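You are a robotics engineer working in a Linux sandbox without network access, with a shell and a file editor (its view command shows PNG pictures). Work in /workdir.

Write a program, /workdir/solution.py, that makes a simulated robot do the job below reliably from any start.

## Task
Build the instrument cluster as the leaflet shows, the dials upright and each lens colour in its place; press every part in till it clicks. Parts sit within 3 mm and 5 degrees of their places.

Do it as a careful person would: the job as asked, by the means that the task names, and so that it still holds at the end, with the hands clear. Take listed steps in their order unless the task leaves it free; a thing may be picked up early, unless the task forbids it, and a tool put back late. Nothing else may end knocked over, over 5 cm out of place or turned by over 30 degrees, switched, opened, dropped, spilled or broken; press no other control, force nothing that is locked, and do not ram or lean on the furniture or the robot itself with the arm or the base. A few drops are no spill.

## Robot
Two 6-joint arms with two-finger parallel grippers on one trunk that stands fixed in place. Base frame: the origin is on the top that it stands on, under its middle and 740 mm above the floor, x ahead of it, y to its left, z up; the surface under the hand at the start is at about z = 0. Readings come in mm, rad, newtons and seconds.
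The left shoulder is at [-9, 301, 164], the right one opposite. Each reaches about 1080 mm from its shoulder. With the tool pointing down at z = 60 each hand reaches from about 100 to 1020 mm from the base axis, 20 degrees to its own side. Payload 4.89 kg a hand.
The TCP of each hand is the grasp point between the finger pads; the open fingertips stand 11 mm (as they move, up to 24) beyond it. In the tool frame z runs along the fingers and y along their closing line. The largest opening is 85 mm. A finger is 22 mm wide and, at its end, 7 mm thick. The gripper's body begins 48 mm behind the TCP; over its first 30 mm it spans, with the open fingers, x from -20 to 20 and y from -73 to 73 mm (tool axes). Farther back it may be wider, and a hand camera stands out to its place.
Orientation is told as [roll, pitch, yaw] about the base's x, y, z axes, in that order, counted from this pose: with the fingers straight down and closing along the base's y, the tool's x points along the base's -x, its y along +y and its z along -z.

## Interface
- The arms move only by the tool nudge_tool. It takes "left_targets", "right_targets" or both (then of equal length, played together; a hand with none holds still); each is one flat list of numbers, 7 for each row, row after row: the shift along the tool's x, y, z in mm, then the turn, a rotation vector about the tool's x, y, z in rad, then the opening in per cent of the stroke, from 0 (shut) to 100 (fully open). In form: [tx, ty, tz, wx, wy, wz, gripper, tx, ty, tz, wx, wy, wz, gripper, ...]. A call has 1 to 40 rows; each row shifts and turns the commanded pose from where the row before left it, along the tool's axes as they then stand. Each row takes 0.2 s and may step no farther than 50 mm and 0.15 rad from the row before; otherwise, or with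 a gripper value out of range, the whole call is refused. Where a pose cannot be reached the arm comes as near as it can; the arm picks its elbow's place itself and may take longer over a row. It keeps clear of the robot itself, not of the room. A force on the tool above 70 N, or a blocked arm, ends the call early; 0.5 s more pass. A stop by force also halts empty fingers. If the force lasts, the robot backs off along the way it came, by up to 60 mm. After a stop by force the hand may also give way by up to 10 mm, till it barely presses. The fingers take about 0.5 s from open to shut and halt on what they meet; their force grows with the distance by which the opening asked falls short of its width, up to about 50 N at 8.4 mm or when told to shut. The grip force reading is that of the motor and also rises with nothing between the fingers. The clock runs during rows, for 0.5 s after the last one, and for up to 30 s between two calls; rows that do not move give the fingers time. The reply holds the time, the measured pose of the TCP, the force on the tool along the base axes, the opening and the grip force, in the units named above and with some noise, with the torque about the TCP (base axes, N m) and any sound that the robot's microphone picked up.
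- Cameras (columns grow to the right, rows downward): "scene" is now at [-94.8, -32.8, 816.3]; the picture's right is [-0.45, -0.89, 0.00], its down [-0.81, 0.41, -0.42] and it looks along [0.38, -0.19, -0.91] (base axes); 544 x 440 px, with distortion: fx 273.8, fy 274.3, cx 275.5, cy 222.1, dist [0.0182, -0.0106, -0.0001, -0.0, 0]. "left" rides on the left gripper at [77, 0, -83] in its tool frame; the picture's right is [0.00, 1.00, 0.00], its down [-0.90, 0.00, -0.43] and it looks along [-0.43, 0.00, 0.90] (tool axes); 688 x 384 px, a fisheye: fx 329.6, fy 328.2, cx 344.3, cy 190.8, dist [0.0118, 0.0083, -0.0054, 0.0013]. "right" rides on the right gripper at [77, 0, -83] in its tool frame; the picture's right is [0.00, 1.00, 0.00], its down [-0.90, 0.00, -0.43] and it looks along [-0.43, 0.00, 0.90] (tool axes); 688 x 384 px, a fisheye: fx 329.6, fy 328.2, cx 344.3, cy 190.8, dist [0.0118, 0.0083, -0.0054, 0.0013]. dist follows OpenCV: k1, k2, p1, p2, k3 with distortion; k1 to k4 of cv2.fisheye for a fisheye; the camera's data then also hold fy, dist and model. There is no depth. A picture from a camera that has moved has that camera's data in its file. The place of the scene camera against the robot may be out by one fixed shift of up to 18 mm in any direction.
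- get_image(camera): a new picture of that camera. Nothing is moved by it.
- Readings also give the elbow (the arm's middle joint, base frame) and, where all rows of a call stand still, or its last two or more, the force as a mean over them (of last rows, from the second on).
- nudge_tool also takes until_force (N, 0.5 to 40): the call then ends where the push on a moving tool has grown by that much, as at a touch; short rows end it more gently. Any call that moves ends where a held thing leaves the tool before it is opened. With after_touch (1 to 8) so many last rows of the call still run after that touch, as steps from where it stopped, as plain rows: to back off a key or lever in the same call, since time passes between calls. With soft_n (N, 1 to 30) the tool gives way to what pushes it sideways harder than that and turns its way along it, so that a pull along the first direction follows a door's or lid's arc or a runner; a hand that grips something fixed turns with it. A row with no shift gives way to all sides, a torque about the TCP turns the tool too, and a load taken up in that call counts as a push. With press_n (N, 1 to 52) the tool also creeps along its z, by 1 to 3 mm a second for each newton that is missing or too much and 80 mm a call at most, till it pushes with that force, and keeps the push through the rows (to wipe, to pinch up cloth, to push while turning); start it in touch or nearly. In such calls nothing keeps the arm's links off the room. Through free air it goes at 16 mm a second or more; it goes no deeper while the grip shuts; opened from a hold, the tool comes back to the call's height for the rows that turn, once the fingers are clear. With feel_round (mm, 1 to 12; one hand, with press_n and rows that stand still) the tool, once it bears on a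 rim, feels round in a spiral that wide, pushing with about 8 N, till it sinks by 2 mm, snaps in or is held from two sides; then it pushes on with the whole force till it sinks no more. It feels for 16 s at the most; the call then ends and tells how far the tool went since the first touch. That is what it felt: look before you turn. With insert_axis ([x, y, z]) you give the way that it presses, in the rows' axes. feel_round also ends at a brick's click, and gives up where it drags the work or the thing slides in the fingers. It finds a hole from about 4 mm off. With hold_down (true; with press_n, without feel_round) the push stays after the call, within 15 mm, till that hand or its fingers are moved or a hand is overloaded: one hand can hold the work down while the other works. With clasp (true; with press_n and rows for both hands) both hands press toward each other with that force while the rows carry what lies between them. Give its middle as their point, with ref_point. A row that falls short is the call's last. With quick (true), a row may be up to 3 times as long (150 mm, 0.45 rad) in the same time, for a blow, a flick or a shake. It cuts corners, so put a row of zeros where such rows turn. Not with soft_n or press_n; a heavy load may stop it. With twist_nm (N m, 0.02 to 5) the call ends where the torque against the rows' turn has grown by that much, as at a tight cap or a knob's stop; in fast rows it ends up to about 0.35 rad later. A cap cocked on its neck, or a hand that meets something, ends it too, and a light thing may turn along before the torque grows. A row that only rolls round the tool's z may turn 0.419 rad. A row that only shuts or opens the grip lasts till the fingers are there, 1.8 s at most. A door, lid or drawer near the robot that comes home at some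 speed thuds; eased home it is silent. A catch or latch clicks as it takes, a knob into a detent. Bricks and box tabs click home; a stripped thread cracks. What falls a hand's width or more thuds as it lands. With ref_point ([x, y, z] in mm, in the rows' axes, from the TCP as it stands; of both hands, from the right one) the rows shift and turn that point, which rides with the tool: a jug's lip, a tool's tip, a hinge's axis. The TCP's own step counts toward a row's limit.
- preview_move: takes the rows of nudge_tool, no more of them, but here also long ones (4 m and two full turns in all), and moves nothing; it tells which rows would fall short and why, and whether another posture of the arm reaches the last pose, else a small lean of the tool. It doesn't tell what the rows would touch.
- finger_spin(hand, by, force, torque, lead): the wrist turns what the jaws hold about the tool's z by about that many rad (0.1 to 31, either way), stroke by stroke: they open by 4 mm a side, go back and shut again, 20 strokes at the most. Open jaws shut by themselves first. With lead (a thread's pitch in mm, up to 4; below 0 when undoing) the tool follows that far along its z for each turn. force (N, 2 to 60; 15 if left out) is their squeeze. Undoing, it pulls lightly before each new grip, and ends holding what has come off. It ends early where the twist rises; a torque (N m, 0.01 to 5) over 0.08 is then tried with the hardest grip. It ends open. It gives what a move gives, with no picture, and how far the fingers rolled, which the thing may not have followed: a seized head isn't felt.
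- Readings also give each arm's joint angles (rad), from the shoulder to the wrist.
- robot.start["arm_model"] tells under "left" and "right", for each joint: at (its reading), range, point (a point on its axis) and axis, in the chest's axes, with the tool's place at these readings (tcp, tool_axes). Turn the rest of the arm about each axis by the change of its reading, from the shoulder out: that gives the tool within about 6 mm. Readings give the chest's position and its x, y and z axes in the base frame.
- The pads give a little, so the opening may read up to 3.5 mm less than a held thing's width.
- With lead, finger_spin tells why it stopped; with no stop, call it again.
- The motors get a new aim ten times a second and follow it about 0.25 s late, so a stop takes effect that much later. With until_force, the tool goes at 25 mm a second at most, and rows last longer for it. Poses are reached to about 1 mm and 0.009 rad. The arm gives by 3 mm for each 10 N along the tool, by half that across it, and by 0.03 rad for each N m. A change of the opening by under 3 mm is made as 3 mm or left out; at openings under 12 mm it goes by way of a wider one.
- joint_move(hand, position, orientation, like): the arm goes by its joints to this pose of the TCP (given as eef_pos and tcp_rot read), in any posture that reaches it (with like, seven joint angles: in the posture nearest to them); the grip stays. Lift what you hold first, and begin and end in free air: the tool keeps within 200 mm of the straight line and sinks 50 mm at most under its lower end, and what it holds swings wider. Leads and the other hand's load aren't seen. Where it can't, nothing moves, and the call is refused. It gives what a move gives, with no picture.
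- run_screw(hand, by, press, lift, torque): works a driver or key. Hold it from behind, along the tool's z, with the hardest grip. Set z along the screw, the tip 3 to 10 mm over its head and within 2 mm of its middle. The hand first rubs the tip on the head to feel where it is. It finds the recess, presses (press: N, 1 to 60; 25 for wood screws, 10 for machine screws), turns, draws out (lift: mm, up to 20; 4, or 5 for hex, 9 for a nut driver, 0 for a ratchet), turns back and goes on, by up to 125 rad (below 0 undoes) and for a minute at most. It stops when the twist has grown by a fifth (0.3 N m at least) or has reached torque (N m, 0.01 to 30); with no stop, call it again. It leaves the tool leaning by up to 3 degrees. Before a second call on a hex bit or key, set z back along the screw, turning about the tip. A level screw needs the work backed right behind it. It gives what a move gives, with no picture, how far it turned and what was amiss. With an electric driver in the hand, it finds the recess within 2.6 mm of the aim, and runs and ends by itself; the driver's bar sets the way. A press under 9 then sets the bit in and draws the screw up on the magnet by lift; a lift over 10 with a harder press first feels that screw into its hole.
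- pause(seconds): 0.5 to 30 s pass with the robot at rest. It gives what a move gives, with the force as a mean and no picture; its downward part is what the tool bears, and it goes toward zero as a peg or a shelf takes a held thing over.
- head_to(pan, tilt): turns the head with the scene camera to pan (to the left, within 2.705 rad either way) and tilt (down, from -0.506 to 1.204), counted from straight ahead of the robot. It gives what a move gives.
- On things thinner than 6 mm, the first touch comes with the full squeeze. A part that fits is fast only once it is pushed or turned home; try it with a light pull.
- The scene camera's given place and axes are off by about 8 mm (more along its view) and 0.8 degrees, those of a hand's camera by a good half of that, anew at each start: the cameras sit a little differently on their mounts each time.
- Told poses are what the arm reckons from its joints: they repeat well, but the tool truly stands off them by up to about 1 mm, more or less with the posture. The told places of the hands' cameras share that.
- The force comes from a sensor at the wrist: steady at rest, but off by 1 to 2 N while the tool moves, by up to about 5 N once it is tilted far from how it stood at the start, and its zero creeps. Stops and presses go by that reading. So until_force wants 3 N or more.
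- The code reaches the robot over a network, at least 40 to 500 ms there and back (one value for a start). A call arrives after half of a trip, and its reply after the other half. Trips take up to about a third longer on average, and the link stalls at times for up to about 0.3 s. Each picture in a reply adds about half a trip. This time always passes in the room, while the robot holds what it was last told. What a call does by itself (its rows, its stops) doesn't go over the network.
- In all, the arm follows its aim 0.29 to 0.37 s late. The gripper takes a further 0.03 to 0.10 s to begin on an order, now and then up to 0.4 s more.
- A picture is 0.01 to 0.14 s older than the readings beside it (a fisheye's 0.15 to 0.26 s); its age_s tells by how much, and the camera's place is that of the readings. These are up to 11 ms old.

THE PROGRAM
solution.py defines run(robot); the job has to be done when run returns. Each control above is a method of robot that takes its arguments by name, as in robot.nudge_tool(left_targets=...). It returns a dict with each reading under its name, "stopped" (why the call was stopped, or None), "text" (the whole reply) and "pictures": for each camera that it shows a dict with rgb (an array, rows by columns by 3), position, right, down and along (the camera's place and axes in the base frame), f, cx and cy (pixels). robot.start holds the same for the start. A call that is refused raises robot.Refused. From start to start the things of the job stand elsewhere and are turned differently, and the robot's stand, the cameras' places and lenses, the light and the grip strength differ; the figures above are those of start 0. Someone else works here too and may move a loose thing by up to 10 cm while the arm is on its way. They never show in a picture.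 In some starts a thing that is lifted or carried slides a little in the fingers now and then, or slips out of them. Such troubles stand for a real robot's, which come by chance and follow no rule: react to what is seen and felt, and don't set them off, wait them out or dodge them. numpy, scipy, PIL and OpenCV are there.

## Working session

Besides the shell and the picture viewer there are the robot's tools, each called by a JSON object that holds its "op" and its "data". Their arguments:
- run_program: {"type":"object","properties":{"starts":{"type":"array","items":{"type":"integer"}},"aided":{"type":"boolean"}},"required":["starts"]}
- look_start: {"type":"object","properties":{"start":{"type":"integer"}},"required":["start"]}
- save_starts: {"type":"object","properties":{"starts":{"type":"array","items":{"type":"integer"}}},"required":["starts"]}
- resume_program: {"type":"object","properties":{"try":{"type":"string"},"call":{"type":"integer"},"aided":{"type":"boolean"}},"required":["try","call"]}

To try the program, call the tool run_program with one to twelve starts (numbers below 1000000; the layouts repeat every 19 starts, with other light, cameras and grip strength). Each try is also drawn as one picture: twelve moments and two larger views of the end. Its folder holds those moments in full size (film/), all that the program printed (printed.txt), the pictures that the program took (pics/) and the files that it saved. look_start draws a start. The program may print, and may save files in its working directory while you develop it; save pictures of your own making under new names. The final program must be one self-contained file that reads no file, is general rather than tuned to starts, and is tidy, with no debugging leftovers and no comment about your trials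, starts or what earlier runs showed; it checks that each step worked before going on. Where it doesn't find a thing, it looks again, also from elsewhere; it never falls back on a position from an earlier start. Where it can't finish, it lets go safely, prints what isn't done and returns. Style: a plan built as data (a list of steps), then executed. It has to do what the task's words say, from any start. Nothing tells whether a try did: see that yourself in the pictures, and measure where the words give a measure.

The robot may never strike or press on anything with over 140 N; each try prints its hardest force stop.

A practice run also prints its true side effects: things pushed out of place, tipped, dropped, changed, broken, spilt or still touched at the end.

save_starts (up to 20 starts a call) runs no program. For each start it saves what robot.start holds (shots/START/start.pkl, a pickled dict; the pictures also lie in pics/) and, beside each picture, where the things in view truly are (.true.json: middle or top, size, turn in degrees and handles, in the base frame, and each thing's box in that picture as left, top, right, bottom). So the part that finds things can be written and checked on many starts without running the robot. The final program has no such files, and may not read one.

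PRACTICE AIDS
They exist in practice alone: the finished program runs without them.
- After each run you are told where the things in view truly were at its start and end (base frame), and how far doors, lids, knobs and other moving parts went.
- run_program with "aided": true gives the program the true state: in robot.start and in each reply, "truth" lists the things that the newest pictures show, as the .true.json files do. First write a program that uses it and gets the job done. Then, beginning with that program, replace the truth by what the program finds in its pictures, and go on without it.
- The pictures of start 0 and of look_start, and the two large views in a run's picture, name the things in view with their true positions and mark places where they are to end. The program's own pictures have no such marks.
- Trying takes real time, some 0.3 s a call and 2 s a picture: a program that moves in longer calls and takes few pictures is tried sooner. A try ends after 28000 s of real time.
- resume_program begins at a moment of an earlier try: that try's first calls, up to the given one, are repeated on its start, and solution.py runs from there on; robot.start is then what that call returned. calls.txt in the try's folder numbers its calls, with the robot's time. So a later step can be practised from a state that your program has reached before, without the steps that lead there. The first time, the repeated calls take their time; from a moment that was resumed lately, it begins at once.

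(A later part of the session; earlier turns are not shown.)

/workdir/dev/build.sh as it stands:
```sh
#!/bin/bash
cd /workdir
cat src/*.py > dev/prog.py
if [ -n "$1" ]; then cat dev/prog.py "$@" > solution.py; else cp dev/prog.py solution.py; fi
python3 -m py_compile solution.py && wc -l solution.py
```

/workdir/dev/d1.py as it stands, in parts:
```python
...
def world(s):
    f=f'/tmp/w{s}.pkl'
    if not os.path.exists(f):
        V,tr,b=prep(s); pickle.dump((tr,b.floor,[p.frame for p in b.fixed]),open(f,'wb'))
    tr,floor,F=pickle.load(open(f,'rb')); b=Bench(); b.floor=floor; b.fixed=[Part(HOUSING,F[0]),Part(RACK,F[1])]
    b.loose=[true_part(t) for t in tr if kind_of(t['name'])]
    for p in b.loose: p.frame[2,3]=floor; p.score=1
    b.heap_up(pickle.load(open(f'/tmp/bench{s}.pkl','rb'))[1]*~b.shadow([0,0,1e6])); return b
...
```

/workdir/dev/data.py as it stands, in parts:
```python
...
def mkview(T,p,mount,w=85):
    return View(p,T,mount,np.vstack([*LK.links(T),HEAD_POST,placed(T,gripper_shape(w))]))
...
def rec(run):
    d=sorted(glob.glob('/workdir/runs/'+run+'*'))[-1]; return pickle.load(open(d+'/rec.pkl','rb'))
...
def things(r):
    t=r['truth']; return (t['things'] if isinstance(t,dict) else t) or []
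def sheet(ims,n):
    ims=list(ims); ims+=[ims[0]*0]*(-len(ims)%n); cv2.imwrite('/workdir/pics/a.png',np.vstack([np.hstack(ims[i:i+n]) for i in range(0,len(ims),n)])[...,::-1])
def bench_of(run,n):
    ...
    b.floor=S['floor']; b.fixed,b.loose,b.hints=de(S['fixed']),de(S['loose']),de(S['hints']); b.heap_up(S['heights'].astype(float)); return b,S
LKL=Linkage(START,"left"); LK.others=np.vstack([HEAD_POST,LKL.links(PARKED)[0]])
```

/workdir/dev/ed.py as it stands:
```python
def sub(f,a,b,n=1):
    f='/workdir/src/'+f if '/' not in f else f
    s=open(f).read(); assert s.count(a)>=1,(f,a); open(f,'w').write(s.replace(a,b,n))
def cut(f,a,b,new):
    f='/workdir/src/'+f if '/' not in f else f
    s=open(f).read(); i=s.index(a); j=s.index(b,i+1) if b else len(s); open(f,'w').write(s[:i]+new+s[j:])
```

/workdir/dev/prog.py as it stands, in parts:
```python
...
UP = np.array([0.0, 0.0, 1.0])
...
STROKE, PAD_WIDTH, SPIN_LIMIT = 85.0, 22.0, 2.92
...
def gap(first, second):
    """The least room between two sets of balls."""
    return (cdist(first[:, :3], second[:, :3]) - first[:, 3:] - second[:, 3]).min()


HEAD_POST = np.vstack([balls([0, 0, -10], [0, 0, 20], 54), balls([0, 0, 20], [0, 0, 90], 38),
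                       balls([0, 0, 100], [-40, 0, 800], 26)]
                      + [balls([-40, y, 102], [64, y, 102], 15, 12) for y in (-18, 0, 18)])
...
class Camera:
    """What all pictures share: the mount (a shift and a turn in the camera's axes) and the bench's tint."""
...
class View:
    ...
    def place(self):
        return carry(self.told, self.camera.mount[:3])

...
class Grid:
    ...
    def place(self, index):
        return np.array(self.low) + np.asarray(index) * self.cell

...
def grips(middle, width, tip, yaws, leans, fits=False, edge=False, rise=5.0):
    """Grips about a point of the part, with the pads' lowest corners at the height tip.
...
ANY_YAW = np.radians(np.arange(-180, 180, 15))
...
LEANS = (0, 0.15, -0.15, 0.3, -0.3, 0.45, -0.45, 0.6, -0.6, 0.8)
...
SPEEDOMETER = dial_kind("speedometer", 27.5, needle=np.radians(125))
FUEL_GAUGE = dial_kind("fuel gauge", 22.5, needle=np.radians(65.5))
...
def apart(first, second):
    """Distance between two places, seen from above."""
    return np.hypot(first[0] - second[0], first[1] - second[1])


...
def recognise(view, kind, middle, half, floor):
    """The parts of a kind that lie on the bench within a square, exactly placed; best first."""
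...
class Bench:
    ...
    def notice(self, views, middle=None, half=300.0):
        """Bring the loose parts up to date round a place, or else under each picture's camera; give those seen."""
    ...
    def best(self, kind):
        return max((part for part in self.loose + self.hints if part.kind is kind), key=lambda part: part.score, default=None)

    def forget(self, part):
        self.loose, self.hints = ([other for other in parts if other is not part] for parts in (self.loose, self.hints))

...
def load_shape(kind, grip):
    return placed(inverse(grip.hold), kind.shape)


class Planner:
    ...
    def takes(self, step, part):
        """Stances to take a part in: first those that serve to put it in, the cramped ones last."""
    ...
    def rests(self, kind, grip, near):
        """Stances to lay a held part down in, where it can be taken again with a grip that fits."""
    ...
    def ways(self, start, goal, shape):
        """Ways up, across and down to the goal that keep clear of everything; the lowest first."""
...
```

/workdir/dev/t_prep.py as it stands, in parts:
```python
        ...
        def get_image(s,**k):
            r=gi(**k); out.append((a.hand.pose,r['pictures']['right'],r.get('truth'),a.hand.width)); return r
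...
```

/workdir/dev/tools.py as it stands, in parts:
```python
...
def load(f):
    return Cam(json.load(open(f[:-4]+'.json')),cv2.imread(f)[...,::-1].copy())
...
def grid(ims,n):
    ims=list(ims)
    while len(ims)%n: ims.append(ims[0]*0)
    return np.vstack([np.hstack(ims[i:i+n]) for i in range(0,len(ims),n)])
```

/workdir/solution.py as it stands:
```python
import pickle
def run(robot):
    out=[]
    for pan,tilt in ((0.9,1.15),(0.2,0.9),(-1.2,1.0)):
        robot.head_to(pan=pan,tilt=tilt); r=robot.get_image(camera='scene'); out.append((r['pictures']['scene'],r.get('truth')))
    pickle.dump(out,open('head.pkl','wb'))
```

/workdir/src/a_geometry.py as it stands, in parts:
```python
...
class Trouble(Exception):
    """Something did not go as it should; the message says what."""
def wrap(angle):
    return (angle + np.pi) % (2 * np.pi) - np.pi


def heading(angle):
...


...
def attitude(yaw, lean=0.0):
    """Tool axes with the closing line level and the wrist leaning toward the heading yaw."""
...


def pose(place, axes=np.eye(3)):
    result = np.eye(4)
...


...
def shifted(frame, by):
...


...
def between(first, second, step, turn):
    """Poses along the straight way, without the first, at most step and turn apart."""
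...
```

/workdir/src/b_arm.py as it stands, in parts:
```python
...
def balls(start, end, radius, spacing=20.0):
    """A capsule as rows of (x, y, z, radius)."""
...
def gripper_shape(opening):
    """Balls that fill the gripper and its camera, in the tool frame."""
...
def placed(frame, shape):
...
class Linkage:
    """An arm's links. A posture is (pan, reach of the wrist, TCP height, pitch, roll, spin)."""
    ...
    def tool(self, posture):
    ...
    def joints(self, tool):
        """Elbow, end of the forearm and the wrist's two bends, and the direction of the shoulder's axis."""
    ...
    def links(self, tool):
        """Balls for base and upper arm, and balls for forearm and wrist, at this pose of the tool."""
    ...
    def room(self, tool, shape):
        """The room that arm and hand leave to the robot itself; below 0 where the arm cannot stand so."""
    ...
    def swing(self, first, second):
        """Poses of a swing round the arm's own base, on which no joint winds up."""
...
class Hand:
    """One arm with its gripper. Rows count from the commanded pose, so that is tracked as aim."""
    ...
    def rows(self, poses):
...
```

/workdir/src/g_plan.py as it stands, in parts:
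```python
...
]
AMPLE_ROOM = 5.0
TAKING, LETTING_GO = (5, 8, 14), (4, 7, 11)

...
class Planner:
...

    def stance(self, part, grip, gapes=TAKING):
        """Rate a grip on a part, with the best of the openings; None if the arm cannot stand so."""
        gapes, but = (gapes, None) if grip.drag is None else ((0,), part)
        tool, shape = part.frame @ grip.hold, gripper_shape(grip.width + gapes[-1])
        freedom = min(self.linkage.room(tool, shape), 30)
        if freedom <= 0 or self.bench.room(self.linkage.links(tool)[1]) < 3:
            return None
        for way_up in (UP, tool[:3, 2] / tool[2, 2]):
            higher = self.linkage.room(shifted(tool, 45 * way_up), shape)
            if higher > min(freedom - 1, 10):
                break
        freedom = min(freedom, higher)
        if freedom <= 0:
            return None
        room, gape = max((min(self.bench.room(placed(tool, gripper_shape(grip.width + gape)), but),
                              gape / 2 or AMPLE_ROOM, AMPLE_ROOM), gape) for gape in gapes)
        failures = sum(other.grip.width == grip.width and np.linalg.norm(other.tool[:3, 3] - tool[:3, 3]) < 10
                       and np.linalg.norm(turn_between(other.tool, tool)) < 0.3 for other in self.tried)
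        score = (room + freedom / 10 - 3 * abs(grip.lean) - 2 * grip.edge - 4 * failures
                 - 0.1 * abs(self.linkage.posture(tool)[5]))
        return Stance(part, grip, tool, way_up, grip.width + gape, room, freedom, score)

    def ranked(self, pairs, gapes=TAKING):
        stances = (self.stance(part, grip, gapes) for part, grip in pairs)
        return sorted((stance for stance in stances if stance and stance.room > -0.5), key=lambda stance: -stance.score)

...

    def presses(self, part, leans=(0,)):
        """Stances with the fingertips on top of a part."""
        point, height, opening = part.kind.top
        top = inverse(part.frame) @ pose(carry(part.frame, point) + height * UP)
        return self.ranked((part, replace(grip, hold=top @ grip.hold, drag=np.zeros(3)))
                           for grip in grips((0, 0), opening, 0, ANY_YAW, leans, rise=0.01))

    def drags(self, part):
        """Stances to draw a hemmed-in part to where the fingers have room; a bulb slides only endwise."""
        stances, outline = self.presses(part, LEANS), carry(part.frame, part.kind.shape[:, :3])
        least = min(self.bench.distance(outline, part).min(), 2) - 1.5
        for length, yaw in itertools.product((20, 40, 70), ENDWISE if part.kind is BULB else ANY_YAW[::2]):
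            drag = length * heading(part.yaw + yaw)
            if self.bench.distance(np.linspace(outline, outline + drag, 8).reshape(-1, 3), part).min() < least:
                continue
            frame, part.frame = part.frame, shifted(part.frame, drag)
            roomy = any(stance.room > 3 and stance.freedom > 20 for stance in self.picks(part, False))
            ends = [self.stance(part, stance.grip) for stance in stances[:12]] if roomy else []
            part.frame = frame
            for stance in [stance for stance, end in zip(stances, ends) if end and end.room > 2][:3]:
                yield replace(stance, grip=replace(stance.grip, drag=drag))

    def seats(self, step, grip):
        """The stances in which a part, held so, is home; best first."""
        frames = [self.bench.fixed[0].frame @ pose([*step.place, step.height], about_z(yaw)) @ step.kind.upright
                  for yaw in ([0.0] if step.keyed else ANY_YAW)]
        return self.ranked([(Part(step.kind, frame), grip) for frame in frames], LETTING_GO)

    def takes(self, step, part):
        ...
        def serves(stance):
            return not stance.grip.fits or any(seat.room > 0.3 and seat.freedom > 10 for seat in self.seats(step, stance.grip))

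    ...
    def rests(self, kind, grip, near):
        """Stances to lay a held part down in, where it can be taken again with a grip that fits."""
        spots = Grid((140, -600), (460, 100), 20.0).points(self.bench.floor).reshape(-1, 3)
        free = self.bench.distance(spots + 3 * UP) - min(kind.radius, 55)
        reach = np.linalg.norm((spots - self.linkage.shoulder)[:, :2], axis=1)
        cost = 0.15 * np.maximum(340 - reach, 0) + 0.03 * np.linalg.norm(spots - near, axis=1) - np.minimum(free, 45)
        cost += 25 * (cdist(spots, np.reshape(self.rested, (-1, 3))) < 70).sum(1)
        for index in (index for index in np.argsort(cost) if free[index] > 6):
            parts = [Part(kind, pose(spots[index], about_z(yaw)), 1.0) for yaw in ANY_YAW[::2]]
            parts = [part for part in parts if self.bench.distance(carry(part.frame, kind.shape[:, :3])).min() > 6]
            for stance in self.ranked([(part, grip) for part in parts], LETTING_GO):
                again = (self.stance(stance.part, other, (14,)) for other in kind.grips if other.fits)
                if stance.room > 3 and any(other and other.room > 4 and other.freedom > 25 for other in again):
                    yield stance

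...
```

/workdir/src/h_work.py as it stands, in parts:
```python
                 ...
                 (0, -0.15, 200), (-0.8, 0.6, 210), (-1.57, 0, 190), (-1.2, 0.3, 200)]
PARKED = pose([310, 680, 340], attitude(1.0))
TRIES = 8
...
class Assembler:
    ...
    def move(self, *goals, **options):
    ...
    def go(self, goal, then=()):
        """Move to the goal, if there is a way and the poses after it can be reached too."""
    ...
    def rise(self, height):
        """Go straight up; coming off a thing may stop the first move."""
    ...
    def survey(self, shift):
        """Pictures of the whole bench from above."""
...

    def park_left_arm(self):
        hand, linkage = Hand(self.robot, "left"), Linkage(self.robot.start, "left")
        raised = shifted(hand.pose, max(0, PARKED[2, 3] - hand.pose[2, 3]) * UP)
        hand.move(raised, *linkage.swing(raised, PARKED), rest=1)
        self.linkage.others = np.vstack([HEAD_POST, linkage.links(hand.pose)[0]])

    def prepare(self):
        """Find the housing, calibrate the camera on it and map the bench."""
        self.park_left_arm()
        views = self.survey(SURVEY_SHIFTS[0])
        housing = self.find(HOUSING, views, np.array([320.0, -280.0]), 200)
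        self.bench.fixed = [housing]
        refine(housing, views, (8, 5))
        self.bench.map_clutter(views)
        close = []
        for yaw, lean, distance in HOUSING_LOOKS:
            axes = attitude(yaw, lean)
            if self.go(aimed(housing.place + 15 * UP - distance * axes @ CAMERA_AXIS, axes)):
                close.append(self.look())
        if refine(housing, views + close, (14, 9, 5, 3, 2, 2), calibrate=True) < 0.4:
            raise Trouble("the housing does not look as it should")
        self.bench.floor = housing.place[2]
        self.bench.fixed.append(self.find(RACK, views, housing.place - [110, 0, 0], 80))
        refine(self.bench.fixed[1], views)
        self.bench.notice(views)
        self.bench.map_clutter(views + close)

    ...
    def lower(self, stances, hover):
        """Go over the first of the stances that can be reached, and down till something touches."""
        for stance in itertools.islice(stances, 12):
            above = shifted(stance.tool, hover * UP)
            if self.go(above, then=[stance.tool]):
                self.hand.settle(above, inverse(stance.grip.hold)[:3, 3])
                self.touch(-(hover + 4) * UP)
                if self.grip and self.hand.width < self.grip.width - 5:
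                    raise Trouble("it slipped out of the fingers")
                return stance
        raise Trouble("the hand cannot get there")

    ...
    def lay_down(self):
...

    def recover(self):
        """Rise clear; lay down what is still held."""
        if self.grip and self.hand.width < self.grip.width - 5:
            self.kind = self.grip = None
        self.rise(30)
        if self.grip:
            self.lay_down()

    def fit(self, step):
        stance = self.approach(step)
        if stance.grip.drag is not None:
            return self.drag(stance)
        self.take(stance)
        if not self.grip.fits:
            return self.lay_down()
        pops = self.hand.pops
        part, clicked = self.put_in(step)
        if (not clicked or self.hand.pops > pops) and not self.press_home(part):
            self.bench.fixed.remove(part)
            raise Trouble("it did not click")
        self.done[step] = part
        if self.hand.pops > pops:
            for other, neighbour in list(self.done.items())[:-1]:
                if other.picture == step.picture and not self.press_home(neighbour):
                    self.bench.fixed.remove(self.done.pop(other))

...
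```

```bash
cd /workdir/dev && python3 - <<'P'
from ed import *
cut('h_work.py','    def park_left_arm','    def prepare','''    def park_left_arm(self):
        """Fold the idle arm up out of the way. It does not pan, so that its shoulder sweeps over nothing."""
        hand, linkage = Hand(self.robot, "left"), Linkage(self.robot.start, "left")
        posture = linkage.posture(hand.pose)
        posture[1:3] = PARKED_REACH, PARKED_HEIGHT
        raised = shifted(hand.pose, 100 * UP)
        if not hand.move(raised, *linkage.swing(raised, linkage.tool(posture)), rest=1):
            raise Trouble("the left arm does not get out of the way")
        self.linkage.others = np.vstack([HEAD_POST, linkage.links(hand.pose)[0]])

''')
sub('h_work.py','PARKED = pose([310, 680, 340], attitude(1.0))','PARKED_REACH, PARKED_HEIGHT = 280, 640')
sub('/workdir/dev/data.py','LKL.links(PARKED)[0]','LKL.links(LKL.tool([-0.55,280,640,0,0,0.5]))[0]')
P
cat > t_map.py <<'P'
import pickle
def run(robot):
    S=Assembler(robot); S.park_left_arm(); L=S.linkage; A=S.hand
    A.move(*L.swing(A.aim,pose([380,-380,160],attitude(0))),rest=2); robot.get_image(camera='scene')
    rng=np.random.default_rng(2); out=[]
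    for n in range(700):
        if n%50==0: A.move(A.aim,opening=rng.choice([25,35,60]),rest=4)
        lean=rng.choice([0,0,0,0.15,0.15,0.3,0.45,-0.15,-0.3]); yaw=rng.uniform(-np.pi,np.pi); z=rng.choice([20,35,50,60,70,80,100])
        d=heading(rng.uniform(-0.4,0.8)); r0=300-200*lean*np.cos(yaw-np.arctan2(d[1],d[0]))
        P=[pose(L.shoulder*[1,1,0]+d*r+z*UP,attitude(yaw,lean)) for r in r0-np.arange(31)*4.5]
        way=L.swing(A.aim,shifted(P[0],[0,0,40])); keep=np.unique(np.linspace(0,len(way)-1,9).round().astype(int)); way=[way[k] for k in keep]
        try: t=robot.preview_move(**A.rows(way+P))['text']
        except robot.Refused as e: t='REFUSED '+str(e)
        out.append((lean,yaw,z,A.opening,way,P,t))
    pickle.dump((L.shoulder,out),open('map.pkl','wb'))
P
cd .. && dev/build.sh dev/t_map.py
```

```text
1407 solution.py
```

{"op": "run_program", "data": {"starts": [20], "aided": true}}

```text
start 20: the program ran to its end; ended at 90 s after 717 calls; force stops 0; side effects: none; picture: runs/032_start20/film.png
truly, at the start (base frame, mm): warning bulb middle [372.0, -549.0, 6.0], turned 87.0 degrees; warning bulb middle [137.0, -163.0, 6.0], turned -65.0 degrees; warning bulb middle [178.0, -226.0, 6.0], turned 170.0 degrees; warning bulb middle [222.0, -374.0, 6.0], turned 46.0 degrees; warning bulb middle [131.0, -326.0, 6.0], turned -70.0 degrees; speedometer middle [221.0, -161.0, 13.0], turned -116.0 degrees; fuel gauge middle [340.0, -258.0, 13.0], turned 54.0 degrees; cluster cover middle [107.0, -567.0, 20.0], turned 175.0 degrees; large bezel middle [338.0, -163.0, 7.0], turned 163.0 degrees; small bezel middle [387.0, -409.0, 7.0], turned -114.0 degrees; orange lens middle [124.0, -281.0, 8.0], turned -69.0 degrees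; green lens middle [345.0, -588.0, 8.0], turned -179.0 degrees; blue lens middle [268.0, -647.0, 8.0], turned 17.0 degrees; red lens middle [397.0, -659.0, 8.0], turned 10.0 degrees; orange lens middle [421.0, -545.0, 8.0], turned -163.0 degrees; footrest washer middle [348.0, 45.0, 12.0], turned -90.0 degrees
truly, at the end (base frame, mm): warning bulb middle [372.0, -549.0, 6.0], turned 87.0 degrees; warning bulb middle [137.0, -163.0, 6.0], turned -65.0 degrees; warning bulb middle [178.0, -226.0, 6.0], turned 170.0 degrees; warning bulb middle [222.0, -374.0, 6.0], turned 46.0 degrees; warning bulb middle [131.0, -326.0, 6.0], turned -70.0 degrees; speedometer middle [221.0, -161.0, 13.0], turned -116.0 degrees; fuel gauge middle [340.0, -258.0, 13.0], turned 54.0 degrees; cluster cover middle [107.0, -567.0, 20.0], turned 175.0 degrees; large bezel middle [338.0, -163.0, 7.0], turned 163.0 degrees; small bezel middle [387.0, -409.0, 7.0], turned -114.0 degrees; orange lens middle [124.0, -281.0, 8.0], turned -69.0 degrees; green lens middle [345.0, -588.0, 8.0], turned -179.0 degrees; blue lens middle [268.0, -647.0, 8.0], turned 17.0 degrees; red lens middle [397.0, -659.0, 8.0], turned 10.0 degrees; orange lens middle [421.0, -545.0, 8.0], turned -163.0 degrees; leaflet middle [565.0, -422.0, 133.0], turned -92.0 degrees
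```

```bash
cd /workdir/dev && cat > v.py <<'P'
from data import *
import re
sh,out=pickle.load(open('/workdir/runs/032_start20/map.pkl','rb')); LK.shoulder=sh
print(out[1][-1][:400])
rows=[]
for lean,yaw,z,op,way,P,t in out:
    m=re.search(r'fall short: row (\d+)',t)
    if not m: k=len(P)
    else: k=int(m.group(1))-1-len(way)
    if k<=0 or k>=len(P): rows.append(None); continue
    T=between(P[k-1],P[k],2.3,1)[0]
    e,f,mid,w,aside=LK.joints(T); po=LK.posture(T); inner,outer=LK.links(T); hand=placed(T,gripper_shape(op))
    fo,wo=(np.linalg.norm(j-np.minimum(sh,[np.inf,np.inf,j[2]])) for j in (f,w))
    o=(f-sh)@heading(po[0]); r=f[2]-sh[2]
    why=re.search(r'\(row \d+: ([^;]*)',t).group(1)
    rows.append((lean,z,o,r,fo,wo,gap(inner,hand),po[1],po[3],po[4],po[5],LK.room(T,gripper_shape(op)),why[-12:]))
R=[r for r in rows if r]; print(len(R))
R.sort(key=lambda r:-r[11])
for r in R[:45]+R[45::25]: print('lean%5.2f z%3d out%4.0f rise%4.0f first%4.0f wrist%4.0f gap%4.0f reach%4.0f pitch%5.2f roll%5.2f spin%5.2f room%4.0f %s'%r)
import matplotlib; matplotlib.use('Agg'); import matplotlib.pyplot as plt
A=np.array([r[:12] for r in R]); fig,ax=plt.subplots(1,2,figsize=(13,6))
s=ax[0].scatter(A[:,2],A[:,3],c=A[:,6],s=14,vmax=60,vmin=0); plt.colorbar(s); ax[0].grid()
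s=ax[1].scatter(A[:,7],A[:,3],c=A[:,8],s=14); plt.colorbar(s); ax[1].grid(); plt.savefig('/workdir/pics/a.png',dpi=75)
P
python3 v.py
```

```text
right hand would fall short: row 31, 32, 33, 34, 35, 36, 37, 38, 39, 40 (row 31: the arm would meet the robot's body; short by 4.0 mm and 0.0 rad; no clear posture reaches the last pose from here; it does with the tool turned by [-0.314, 0.419, 0.0] rad about the base axes)
688
lean 0.15 z100 out  27 rise 162 first 164 wrist 254 gap  39 reach 126 pitch 0.13 roll 0.07 spin 2.66 room  39 robot's body
lean 0.00 z100 out  41 rise 178 first 182 wrist 263 gap  33 reach 141 pitch 0.00 roll 0.00 spin 2.53 room  33 robot's body
lean 0.15 z100 out  39 rise 167 first 172 wrist 261 gap  32 reach 139 pitch 0.08 roll 0.13 spin 2.14 room  32 robot's body
lean 0.00 z 80 out  41 rise 158 first 163 wrist 250 gap  31 reach 141 pitch 0.00 roll 0.00 spin 2.70 room  31 robot's body
lean 0.00 z 80 out  41 rise 158 first 163 wrist 250 gap  31 reach 141 pitch 0.00 roll 0.00 spin-2.70 room  31 robot's body
lean 0.00 z 80 out  41 rise 158 first 163 wrist 250 gap  31 reach 141 pitch 0.00 roll 0.00 spin-2.72 room  31 robot's body
lean 0.15 z100 out  39 rise 167 first 171 wrist 261 gap  31 reach 139 pitch 0.08 roll 0.13 spin 2.15 room  31 robot's body
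lean 0.15 z100 out  20 rise 163 first 164 wrist 251 gap  30 reach 119 pitch 0.12 roll 0.09 spin 2.52 room  30 robot's body
lean-0.15 z 60 out  60 rise 149 first 161 wrist 248 gap  29 reach 159 pitch-0.14 roll 0.06 spin-2.74 room  29 robot's body
lean-0.15 z 60 out  60 rise 149 first 161 wrist 248 gap  29 reach 159 pitch-0.14 roll 0.06 spin-2.74 room  29 robot's body
lean 0.15 z100 out  20 rise 164 first 165 wrist 251 gap  29 reach 119 pitch 0.12 roll 0.10 spin 2.45 room  29 robot's body
lean-0.30 z 80 out  82 rise 167 first 186 wrist 268 gap  29 reach 180 pitch-0.20 roll-0.23 spin 2.29 room  29 robot's body
lean 0.15 z100 out  66 rise 183 first 194 wrist 276 gap  29 reach 166 pitch-0.07 roll 0.13 spin 1.05 room  29 robot's body
lean-0.15 z100 out  65 rise 181 first 192 wrist 275 gap  28 reach 164 pitch-0.06 roll 0.14 spin-1.97 room  28 robot's body
lean-0.15 z 80 out  66 rise 163 first 176 wrist 264 gap  28 reach 166 pitch-0.08 roll 0.13 spin-2.10 room  28 robot's body
lean-0.15 z 70 out  64 rise 150 first 163 wrist 257 gap  28 reach 164 pitch-0.05 roll 0.14 spin-1.92 room  28 robot's body
lean 0.00 z100 out  34 rise 178 first 181 wrist 260 gap  27 reach 134 pitch 0.00 roll 0.00 spin-2.67 room  27 robot's body
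lean 0.15 z 80 out  61 rise 160 first 171 wrist 261 gap  27 reach 161 pitch-0.05 roll-0.14 spin-1.22 room  27 robot's body
lean 0.00 z 80 out  53 rise 158 first 167 wrist 257 gap  27 reach 153 pitch 0.00 roll 0.00 spin-1.50 room  27 robot's body
lean 0.00 z 80 out  53 rise 158 first 167 wrist 257 gap  26 reach 153 pitch 0.00 roll 0.00 spin-1.75 room  26 robot's body
lean 0.15 z 80 out  61 rise 161 first 173 wrist 261 gap  26 reach 161 pitch-0.06 roll-0.14 spin-1.14 room  26 robot's body
lean 0.00 z100 out  53 rise 178 first 186 wrist 270 gap  26 reach 153 pitch 0.00 roll 0.00 spin 1.60 room  26 robot's body
lean-0.15 z 70 out  56 rise 158 first 167 wrist 251 gap  26 reach 155 pitch-0.13 roll-0.08 spin 2.59 room  26 robot's body
lean-0.15 z 80 out  56 rise 168 first 177 wrist 257 gap  26 reach 155 pitch-0.13 roll-0.07 spin 2.64 room  26 robot's body
lean 0.00 z 80 out  53 rise 158 first 167 wrist 257 gap  26 reach 153 pitch 0.00 roll 0.00 spin 1.61 room  26 robot's body
lean-0.15 z100 out  61 rise 181 first 191 wrist 273 gap  26 reach 161 pitch-0.06 roll-0.14 spin 2.00 room  26 robot's body
lean 0.00 z100 out  53 rise 178 first 186 wrist 270 gap  26 reach 153 pitch 0.00 roll 0.00 spin-1.75 room  26 robot's body
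lean 0.00 z 80 out  53 rise 158 first 167 wrist 257 gap  26 reach 153 pitch 0.00 roll 0.00 spin-2.03 room  26 robot's body
lean-0.30 z 60 out  76 rise 149 first 167 wrist 254 gap  25 reach 174 pitch-0.22 roll-0.21 spin 2.40 room  25 robot's body
lean-0.15 z 80 out  61 rise 165 first 177 wrist 261 gap  25 reach 161 pitch-0.10 roll-0.11 spin 2.33 room  25 robot's body
lean 0.00 z100 out  53 rise 178 first 186 wrist 270 gap  25 reach 153 pitch 0.00 roll 0.00 spin-1.51 room  25 robot's body
lean-0.15 z 80 out  61 rise 164 first 175 wrist 261 gap  25 reach 161 pitch-0.09 roll 0.12 spin-2.20 room  25 robot's body
lean 0.15 z100 out  61 rise 183 first 193 wrist 273 gap  25 reach 161 pitch-0.07 roll-0.13 spin-1.05 room  25 robot's body
lean 0.15 z 80 out  55 rise 155 first 164 wrist 257 gap  25 reach 155 pitch 0.00 roll 0.15 spin 1.58 room  25 robot's body
lean 0.00 z100 out  53 rise 178 first 186 wrist 270 gap  25 reach 153 pitch 0.00 roll 0.00 spin 1.52 room  25 robot's body
lean-0.15 z 80 out  60 rise 163 first 174 wrist 260 gap  25 reach 160 pitch-0.08 roll 0.13 spin-2.13 room  25 robot's body
lean-0.15 z100 out  61 rise 181 first 191 wrist 273 gap  25 reach 161 pitch-0.06 roll-0.14 spin 1.97 room  25 robot's body
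lean 0.00 z 80 out  34 rise 158 first 162 wrist 247 gap  24 reach 134 pitch 0.00 roll 0.00 spin 2.54 room  24 robot's body
lean 0.00 z 80 out  53 rise 158 first 167 wrist 257 gap  24 reach 153 pitch 0.00 roll 0.00 spin 1.19 room  24 robot's body
lean 0.00 z 70 out  53 rise 148 first 157 wrist 251 gap  28 reach 153 pitch 0.00 roll 0.00 spin-1.41 room  24 robot's body
lean 0.00 z 70 out  53 rise 148 first 157 wrist 251 gap  27 reach 153 pitch 0.00 roll 0.00 spin 1.82 room  24 robot's body
lean 0.00 z 70 out  53 rise 148 first 157 wrist 251 gap  26 reach 153 pitch 0.00 roll 0.00 spin-1.18 room  24 robot's body
lean 0.00 z 70 out  53 rise 148 first 157 wrist 251 gap  24 reach 153 pitch 0.00 roll 0.00 spin 1.86 room  24 robot's body
lean 0.00 z100 out  53 rise 178 first 186 wrist 270 gap  24 reach 153 pitch 0.00 roll 0.00 spin-1.32 room  24 robot's body
lean 0.15 z 80 out  48 rise 154 first 161 wrist 253 gap  24 reach 148 pitch 0.02 roll 0.15 spin 1.68 room  24 robot's body
lean-0.30 z100 out  78 rise 194 first 209 wrist 276 gap  24 reach 174 pitch-0.27 roll-0.12 spin 2.74 room  24 robot's body
lean 0.00 z100 out  47 rise 178 first 184 wrist 267 gap  23 reach 147 pitch 0.00 roll 0.00 spin 1.09 room  23 robot's body
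lean-0.15 z 60 out  62 rise 149 first 162 wrist 249 gap  30 reach 161 pitch-0.14 roll-0.05 spin 2.82 room  20 robot's body
lean 0.00 z 60 out  82 rise 138 first 160 wrist 265 gap  19 reach 182 pitch 0.00 roll 0.00 spin-0.18 room  19 robot's body
lean 0.30 z100 out  55 rise 173 first 181 wrist 264 gap  18 reach 155 pitch-0.05 roll-0.30 spin-1.38 room  18 robot's body
lean 0.30 z100 out  55 rise 174 first 183 wrist 264 gap  17 reach 155 pitch-0.07 roll-0.29 spin-1.33 room  17 robot's body
lean 0.30 z100 out 101 rise 196 first 221 wrist 291 gap  15 reach 197 pitch-0.29 roll-0.07 spin-0.23 room  15 robot's body
lean-0.15 z100 out  52 rise 161 first 170 wrist 267 gap  14 reach 151 pitch 0.14 roll 0.06 spin-0.39 room  14 robot's body
lean 0.15 z 70 out  69 rise 136 first 153 wrist 260 gap  68 reach 169 pitch 0.09 roll 0.12 spin 2.21 room  11 robot's body
lean 0.00 z 60 out  65 rise 138 first 152 wrist 253 gap  39 reach 165 pitch 0.00 roll 0.00 spin 1.99 room  10 robot's body
lean 0.00 z 60 out  65 rise 138 first 152 wrist 253 gap  10 reach 165 pitch 0.00 roll 0.00 spin 0.60 room  10 robot's body
lean 0.00 z 50 out  82 rise 128 first 152 wrist 259 gap  47 reach 182 pitch 0.00 roll 0.00 spin 0.94 room   8 robot's body
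lean 0.15 z 35 out  88 rise 123 first 152 wrist 255 gap  13 reach 187 pitch-0.13 roll 0.07 spin 0.49 room   8 robot's body
lean 0.15 z 60 out  80 rise 128 first 151 wrist 262 gap  70 reach 180 pitch 0.07 roll-0.13 spin-2.06 room   6 robot's body
lean-0.30 z 70 out  98 rise 114 first 151 wrist 274 gap  81 reach 196 pitch 0.23 roll-0.19 spin 0.68 room   5 robot's body
lean 0.00 z 20 out 114 rise  98 first 150 wrist 271 gap  90 reach 214 pitch 0.00 roll 0.00 spin 1.05 room   4 robot's body
lean 0.30 z 35 out  88 rise 122 first 150 wrist 251 gap  35 reach 186 pitch-0.20 roll 0.23 spin 0.85 room   4 robot's body
lean 0.15 z 60 out  79 rise 148 first 168 wrist 261 gap   2 reach 178 pitch-0.13 roll-0.07 spin-0.49 room   2 robot's body
lean 0.00 z 35 out  98 rise 113 first 150 wrist 265 gap  58 reach 198 pitch 0.00 roll 0.00 spin-0.87 room   2 robot's body
lean 0.45 z 70 out 104 rise 107 first 149 wrist 273 gap 116 reach 203 pitch 0.17 roll 0.42 spin 1.97 room   1 robot's body
lean-0.30 z 60 out 112 rise  98 first 149 wrist 278 gap  93 reach 208 pitch 0.30 roll 0.05 spin-0.16 room  -0 robot's body
lean 0.45 z 20 out 143 rise  37 first 148 wrist 282 gap 158 reach 236 pitch 0.38 roll-0.25 spin-2.59 room  -3 robot's body
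lean 0.30 z 60 out  98 rise 110 first 148 wrist 270 gap 107 reach 197 pitch 0.17 roll 0.25 spin 2.19 room  -4 robot's body
lean 0.15 z 35 out 111 rise  96 first 146 wrist 272 gap 122 reach 210 pitch 0.15 roll-0.03 spin-2.93 room  -8 robot's body
lean 0.30 z 70 out 106 rise 108 first 151 wrist 278 gap 132 reach 201 pitch 0.30 roll-0.05 spin-2.99 room -14 robot's body
lean 0.00 z 50 out 151 rise 128 first 198 wrist 312 gap 143 reach 251 pitch 0.00 roll 0.00 spin-3.08 room -32 he shoulder)Traceback (most recent call last):
  File "/workdir/dev/v.py", line 20, in <module>
    import matplotlib; matplotlib.use('Agg'); import matplotlib.pyplot as plt
    ^^^^^^^^^^^^^^^^^
ModuleNotFoundError: No module named 'matplotlib'
```

```bash
cd /workdir/dev && cat > v.py <<'P'
from data import *
import re
sh,out=pickle.load(open('/workdir/runs/032_start20/map.pkl','rb')); LK.shoulder=sh
sh2,out2=pickle.load(open('map_d.pkl','rb'))
out+= [o[1:] for o in out2 if not o[0]]
def feat(T,op):
    e,f,mid,w,aside=LK.joints(T); po=LK.posture(T); hand=placed(T,gripper_shape(op))
    fo,wo=(np.linalg.norm(j-np.minimum(sh,[np.inf,np.inf,j[2]])) for j in (f,w))
    lim=min(3*(fo-149),3*(wo-201),200*(SPIN_LIMIT-abs(po[5])))
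    return lim,gap(LK.base,hand),gap(balls(sh,sh+158*aside,62),hand),gap(balls(sh+138*aside,e+138*aside,52),hand),gap(LK.others,hand),op,po[5],T[2,3],po[3]
bad,good=[],[]
for lean,yaw,z,op,way,P,t in out:
    if 'REFUSED' in t: continue
    m=re.search(r'fall short: row (\d+)',t)
    k=len(P) if not m else int(m.group(1))-1-len(way)
    if k<=0: continue
    good.append(feat(P[k-1],op))
    if k<len(P): bad.append(feat(P[k],op))
B,G=np.array(bad),np.array(good); pickle.dump((B,G),open('/tmp/bg.pkl','wb'))
np.set_printoptions(precision=1,suppress=True,linewidth=150)
b=B[B[:,0]>6]; print(len(b))
m=np.minimum(b[:,2],b[:,3])
print('bad with arm gap>33'); print(b[m>33][np.argsort(-b[m>33][:,1])][:25])
print('arm gap of bad (base gap>35)',np.sort(m[b[:,1]>35]).round()[::-1][:200:4])
g=np.minimum(G[:,2],G[:,3]); print('arm gap of good',np.sort(g).round()[:120:4]); print('base gap of good',np.sort(G[:,1]).round()[:60:2])
P
python3 v.py
```

```text
Traceback (most recent call last):
  File "/workdir/dev/v.py", line 15, in <module>
    k=len(P) if not m else int(m.group(1))-1-len(way)
      ~~~^^^
TypeError: object of type 'int' has no len()
```

```bash
cd /workdir/dev && python3 - <<'P'
import pickle
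sh2,out2=pickle.load(open('map_d.pkl','rb')); print([ (type(x).__name__, x if not hasattr(x,'__len__') else len(x)) for x in out2[0]])
P
sed -i '/^out+=/d; /^sh2/d' v.py; python3 v.py
```

```text
[('bool', False), ('float64', np.float64(0.8)), ('float', 2.8303468781729233), ('int64', np.int64(20)), ('float', 45.0), ('list', 30), ('int', 10), ('str', 35)]
360
bad with arm gap>33
[[ 13.6 149.1  61.1  80.4 259.9  60.    1.9 100.    0.1]
 [ 10.5 140.7  60.8  77.5 459.4  60.    1.9  80.    0.1]
 [ 12.8 135.5  81.3  93.1 396.3  60.    2.5 100.    0.2]
 [ 16.7 130.8  43.4  59.7 330.2  25.    1.7  80.    0. ]
 [  7.8 123.3  64.3  79.2 345.2  25.    2.2  70.    0.1]
 [ 12.9 123.   58.   72.4 258.   25.    2.1  70.    0.1]
 [  6.2 116.1  89.3 100.4 371.6  25.   -2.8 100.    0.3]
 [  8.  114.6  45.   59.4 351.7  60.    2.   70.    0.1]
 [ 14.  108.3  34.1  49.7 452.1  25.    2.1  80.    0.1]
 [ 13.1  96.8  45.7  57.8 404.4  25.   -1.6  60.   -0. ]
 [  7.3  95.2  88.4 116.5 338.3  25.   -2.1 100.    0.2]
 [  6.2  95.2  46.7  60.5 342.3  60.    2.4  60.    0. ]
 [ 44.3  94.6  35.5  45.5 367.7  60.    2.6 100.    0.1]
 [ 13.6  94.   59.3  69.3 230.6  60.    2.7  60.    0. ]
 [  7.4  91.6  66.4  76.5 240.9  25.   -2.8  80.    0.1]
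 [ 10.2  88.3  66.4  76.8 454.1  25.   -2.7  80.    0.1]
 [  6.2  87.7  53.1  63.1 458.   25.    2.8  60.    0. ]
 [  6.2  87.1  53.3  63.3 448.6  60.    2.8  60.    0. ]
 [ 13.6  82.9  40.7  50.7 260.8  60.    1.9  60.    0. ]
 [  6.2  82.5  36.4  46.8 375.3  60.    2.   60.    0. ]
 [  6.2  82.2  38.7  48.7 323.5  35.    1.9  60.    0. ]
 [  6.2  78.3  39.5  49.5 379.2  25.    1.7  60.    0. ]
 [  6.2  74.7  39.4  49.4 272.5  25.   -1.6  60.    0. ]
 [ 13.7  74.1  47.3  66.9 293.4  60.   -1.1  70.    0.1]
 [  6.2  73.9  53.2  63.1 328.2  25.   -2.9  60.    0. ]]
arm gap of bad (base gap>35) [89. 66. 59. 53. 53. 51. 47. 45. 40. 39. 38. 36. 34. 34. 31. 29. 28. 27. 26. 25. 25. 24. 24. 23. 23. 22. 22. 22. 21. 21. 21. 21. 21. 20. 20. 20. 20.
 19. 19. 19. 18. 18. 17. 17. 17. 16. 16. 16. 16. 15.]
arm gap of good [-11.  -6.  -4.  -1.  -1.  -0.   2.   3.   4.   6.   7.   9.  10.  10.  10.  11.  12.  13.  13.  14.  14.  15.  15.  16.  16.  16.  17.  17.  17.
  18.]
base gap of good [-3.  5.  9. 15. 16. 17. 19. 21. 21. 23. 23. 25. 25. 25. 26. 26. 26. 28. 30. 31. 31. 32. 33. 34. 34. 35. 35. 36. 36. 37.]
```

```bash
cd /workdir/dev && cat > v.py <<'P'
from data import *
for d in sorted(glob.glob('/workdir/runs/0[23][067]_start*/rec.pkl')):
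    R=pickle.load(open(d,'rb')); V=None; out=[]
    for k in (SPEEDOMETER,FUEL_GAUGE):
        seq=[(i,[t for t in things(r) if k.name==t['name']]) for i,r in enumerate(R)]; seq=[(i,t[0]) for i,t in seq if t]
        on=[(i,t) for i,t in seq if t['centre'][2]<15]; end=[t for i,t in seq if t['centre'][2]>25]
        if not on or not end: continue
        i,t=on[-1]
        near=[(i,t) for i,t in on if apart(R[i]['tool'][:3,3],t['centre'])<30 and R[i]['tool'][2,3]<150]
        if not near: continue
        i,t=near[-1]; cam=Camera(); vs=[mkview(r['tool'],r['pic'],cam,round(r['width'])) for r in R[:7]+[R[i]]]; cam.mount=R[-1]['mount']
        ps=recognise(vs[-1],k,np.array(t['centre'],float),20,0.7)
        out.append('%s seen-true %5.1f end %s'%(k.name[:5],np.degrees(wrap(ps[0].yaw-np.radians(t['yaw']+90))) if ps else np.nan,[e['yaw']+90 for e in (end[0],end[-1])]))
    print(d.split('/')[-2],*out,sep=' | ')
P
python3 v.py
```

```text
020_start60 | speed seen-true   2.8 end [-1.0, 1.0] | fuel  seen-true   3.3 end [-1.0, -1.0]
026_start64
026_start81 | speed seen-true  -0.7 end [-1.0, -1.0]
027_start63 | speed seen-true  -0.3 end [0.0, 0.0] | fuel  seen-true   0.5 end [1.0, 1.0]
027_start65
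027_start66 | speed seen-true   0.6 end [2.0, 2.0] | fuel  seen-true   0.4 end [1.0, 1.0]
027_start67 | speed seen-true   0.9 end [1.0, 1.0] | fuel  seen-true  -0.0 end [1.0, 1.0]
027_start68 | speed seen-true  -0.1 end [1.0, 1.0] | fuel  seen-true  -1.1 end [2.0, 2.0]
027_start69 | speed seen-true  -1.0 end [1.0, 1.0] | fuel  seen-true  -0.4 end [-3.0, -3.0]
027_start70
027_start71
030_start72 | speed seen-true   0.4 end [0.0, 0.0] | fuel  seen-true   0.1 end [1.0, 1.0]
030_start73 | speed seen-true  -0.5 end [0.0, 0.0] | fuel  seen-true   1.5 end [-1.0, -1.0]
030_start74 | speed seen-true  -1.7 end [3.0, 3.0] | fuel  seen-true  -1.8 end [2.0, 2.0]
030_start75 | speed seen-true   0.4 end [1.0, 1.0] | fuel  seen-true   1.3 end [0.0, 0.0]
030_start76 | speed seen-true   0.6 end [-2.0, -2.0] | fuel  seen-true   0.9 end [0.0, 0.0]
030_start77 | speed seen-true   0.8 end [0.0, 0.0] | fuel  seen-true  -1.1 end [2.0, 2.0]
030_start78 | speed seen-true   1.7 end [-1.0, -1.0] | fuel  seen-true   0.8 end [0.0, 0.0]
030_start79 | speed seen-true   0.7 end [2.0, 2.0] | fuel  seen-true   1.2 end [1.0, 1.0]
030_start80 | speed seen-true   0.5 end [2.0, 2.0] | fuel  seen-true  -1.6 end [2.0, 2.0]
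```

```bash
cd /workdir/dev && python3 - <<'P'
from ed import *
f='g_plan.py'
sub(f,'''AMPLE_ROOM = 5.0
''','''AMPLE_ROOM, AMPLE_FREEDOM, SURE_FREEDOM = 5.0, 40.0, 32.0
GIVE = 16.0
''')
cut(f,'    def stance(self','        room, gape = max','''    def stance(self, part, grip, gapes=TAKING, give=0.0):
        """Rate a grip on a part, with the best of the openings; None if the arm cannot stand so.

        To push, the arm must be free to aim lower than it stands, by as much as it gives."""
        gapes, but = (gapes, None) if grip.drag is None else ((0,), part)
        tool, shape = part.frame @ grip.hold, gripper_shape(grip.width + gapes[-1])
        freedom = min(self.linkage.room(shifted(tool, -give * UP), shape), AMPLE_FREEDOM)
        if freedom <= 0 or self.bench.room(self.linkage.links(tool)[1]) < 3:
            return None
        for way_up in (UP, tool[:3, 2] / tool[2, 2]):
            higher = self.linkage.room(shifted(tool, 45 * way_up), shape)
            if higher > min(freedom - 1, 10):
                break
        freedom = min(freedom, higher)
        if freedom <= 0:
            return None
''')
sub(f,'''    def ranked(self, pairs, gapes=TAKING):
        stances = (self.stance(part, grip, gapes) for part, grip in pairs)''','''    def ranked(self, pairs, gapes=TAKING, give=0.0):
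        stances = (self.stance(part, grip, gapes, give) for part, grip in pairs)''')
sub(f,'def presses(self, part, leans=(0,)):','def presses(self, part, leans=LEANS[:5], give=GIVE):')
sub(f,'''        return self.ranked((part, replace(grip, hold=top @ grip.hold, drag=np.zeros(3)))
                           for grip in grips((0, 0), opening, 0, ANY_YAW, leans, rise=0.01))''','''        return self.ranked([(part, replace(grip, hold=top @ grip.hold, drag=np.zeros(3)))
                            for grip in grips((0, 0), opening, 0, ANY_YAW, leans, rise=0.01)], give=give)''')
sub(f,'self.presses(part, LEANS), carry','self.presses(part, LEANS, 0.0), carry')
sub(f,'for frame in frames], LETTING_GO)','for frame in frames], LETTING_GO, GIVE)')
sub(f,'''            return not stance.grip.fits or any(seat.room > 0.3 and seat.freedom > 10 for seat in self.seats(step, stance.grip))''',
'''            return not stance.grip.fits or any(seat.room > 0.3 and seat.freedom > SURE_FREEDOM
                                               for seat in self.seats(step, stance.grip))''')
sub(f,'other.freedom > 25','other.freedom > SURE_FREEDOM')
f='h_work.py'
sub(f,'if self.go(above, then=[stance.tool]):','if self.go(above, then=[shifted(stance.tool, -GIVE * UP)]):')
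P
cd .. && dev/build.sh && cd dev && ls /tmp/w*.pkl /tmp/bench*.pkl | wc -l && time python3 d1.py $(seq 38 56)
```

```text
1396 solution.py
38
39 5 bul bulF bulF bulF(r1.9) bulF spe fue covF!NOPUT lar sma gre red ora blu ora
38 7 bulF bulF bulF bulF bulF spe fue covF lar sma gre red ora blu oraF
40 6 bulF bul bulF bul bulF spe fue covF lar sma gre red ora blu ora
41 7 bulF bul bulF bulF bulF spe fue covF lar sma gre red ora blu ora
42 6 bul bulF bul bulF bulF spe fue cov lar sma greF red ora blu ora
43 6 bul bulD20F bul bulF bulF spe fue cov lar sma gre red ora blu ora
44 6 bulF bul bulF bulF bulF spe fue covF lar sma gre redF ora blu ora
45 9 bulF bulF bul bulF bulF spe fue cov lar sma greF redF ora blu ora
46 6 bulF bulF bulF(r1.4) bulF bulF spe fue covF lar sma gre red ora blu ora
47 6 bulF bul bulF bul bulF spe fue covF lar sma gre red ora blu ora
48 6 bul bulF bulF bulF bulF spe fue covF lar sma greF red ora blu ora
49 9 bulF bul bulF bulF bulF spe fue covF lar sma gre redF ora blu ora
50 8 bulF bulF bul bulF bulF spe fueF covF lar sma gre redF ora blu ora
52 7 bulF(r1.7) bulF bulF bulF bulF spe fue covF larF smaF gre red ora blu ora
51 7 bulF bulF bulF bulFF bulF spe fue cov lar sma greF red ora blu ora
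53 6 bulF bulF bulF bulF bulF spe fue covF lar sma gre red ora blu ora
54 8 bulF bulF bulF bul bulF spe fue covF lar sma greF red ora blu ora
55 7 bulF bulF bulF bulF bulF spe fue cov lar sma gre redF ora blu ora
56 6 bul bulF bulF bul bulF spe fue covF larF sma gre red ora blu ora
real	1m13.726s
user	2m23.380s
sys	0m1.572s
```

```bash
cd /workdir/dev && cat > v.py <<'P'
from d1 import *
b=world(39); pl=Planner(LK,b); st=PLAN[7]
b.loose=[p for p in b.loose if p.kind not in (BULB,SPEEDOMETER,FUEL_GAUGE)]
part=b.best(COVER)
D = lambda u: 'at %s az%d lean%.2f w%d fit%d room%.1f free%d' % (str(u.part.place.round().astype(int)), np.degrees(np.arctan2(u.tool[1, 1], u.tool[0, 1])) - 90, u.grip.lean, u.grip.width, u.grip.fits, u.room, u.freedom)
for t in itertools.islice(pl.takes(st,part),3): print(D(t))
b.forget(part)
for g in COVER.grips:
    if g.fits: print([D(s) for s in pl.seats(st,g)])
for u in itertools.islice(pl.rests(COVER,t.grip,t.tool[:3,3]),3): print(D(u))
P
python3 v.py
```

```text
at [ 107 -566    1] az88 lean-0.30 w20 fit0 room4.6 free40
at [ 107 -566    1] az-98 lean0.30 w22 fit0 room5.0 free32
at [ 107 -566    1] az-98 lean0.45 w22 fit0 room4.6 free40
['at [ 289 -405   23] az0 lean0.00 w35 fit1 room5.0 free40']
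['at [ 289 -405   23] az-180 lean0.00 w35 fit1 room5.0 free40']
at [ 220 -120    1] az56 lean0.45 w22 fit0 room5.0 free40
at [ 220 -120    1] az26 lean0.45 w22 fit0 room5.0 free40
at [ 220 -120    1] az-3 lean0.45 w22 fit0 room5.0 free40
```

```bash
cd /workdir/dev && cat >> v.py <<'P'
b.loose.append(part)
for t in itertools.islice(pl.takes(st,part),6):
    b.forget(part); sh=np.vstack([gripper_shape(t.grip.width),load_shape(COVER,t.grip)]); at=t.tool
    outward=(placed(at,sh)[:,:3]-LK.shoulder)*[1,1,0]; d=np.linalg.norm(outward,axis=1); lack=106-d.min()
    if lack>0: at=shifted(at,2*UP+lack*outward[d.argmin()]/d.min())
    print(D(t),'lack',round(lack),[next(pl.ways(at,shifted(u.tool,13*UP),sh),None) is not None for u in itertools.islice(pl.rests(COVER,t.grip,t.tool[:3,3]),12)], [round(LK.room(shifted(at,h*UP),sh)) for h in (0,20,40,80,120,180)])
    b.loose.append(part)
P
python3 v.py | tail -6
```

```text
at [ 107 -566    1] az88 lean-0.30 w20 fit0 room4.6 free40 lack 17 [True, True, True, False, True, False, False, True, False, True, True, False] [7, 8, 7, -17, -43, -35]
at [ 107 -566    1] az-98 lean0.30 w22 fit0 room5.0 free32 lack 17 [True, True, True, True, True, True, True, True, True, True, True, True] [7, 8, 7, 19, 38, 40]
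at [ 107 -566    1] az-98 lean0.45 w22 fit0 room4.6 free40 lack 17 [True, True, True, True, True, True, True, True, True, True, True, True] [7, 8, 7, 19, 38, 40]
at [ 107 -566    1] az85 lean-0.30 w35 fit0 room4.8 free25 lack 17 [True, True, True, True, True, True, True, True, True, True, True, True] [7, 8, 7, 6, -7, -4]
at [ 107 -566    1] az-98 lean0.15 w22 fit0 room5.0 free12 lack 17 [True, True, True, True, True, True, True, True, True, True, True, True] [7, 8, 7, 19, 39, 40]
at [ 107 -566    1] az-91 lean0.45 w20 fit0 room3.2 free38 lack 17 [True, True, True, True, True, True, True, True, True, True, True, True] [7, 8, 7, -11, -31, -26]
```

```bash
cd /workdir/dev && python3 - <<'P'
from ed import *
f='h_work.py'
cut(f,'    def recover(self)','    def fit(','''    def recover(self):
        """Rise clear; lay down what is still held, or look for what was lost."""
        lost = self.grip and self.hand.width < self.grip.width - 5
        if lost:
            self.kind = self.grip = None
        self.rise(30)
        if self.grip:
            self.lay_down()
        elif lost and self.surveys_left:
            self.bench.notice(self.survey(self.surveys_left.pop(0)))

''')
P
cd .. && dev/build.sh dev/t_log.py
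```

```text
1481 solution.py
```

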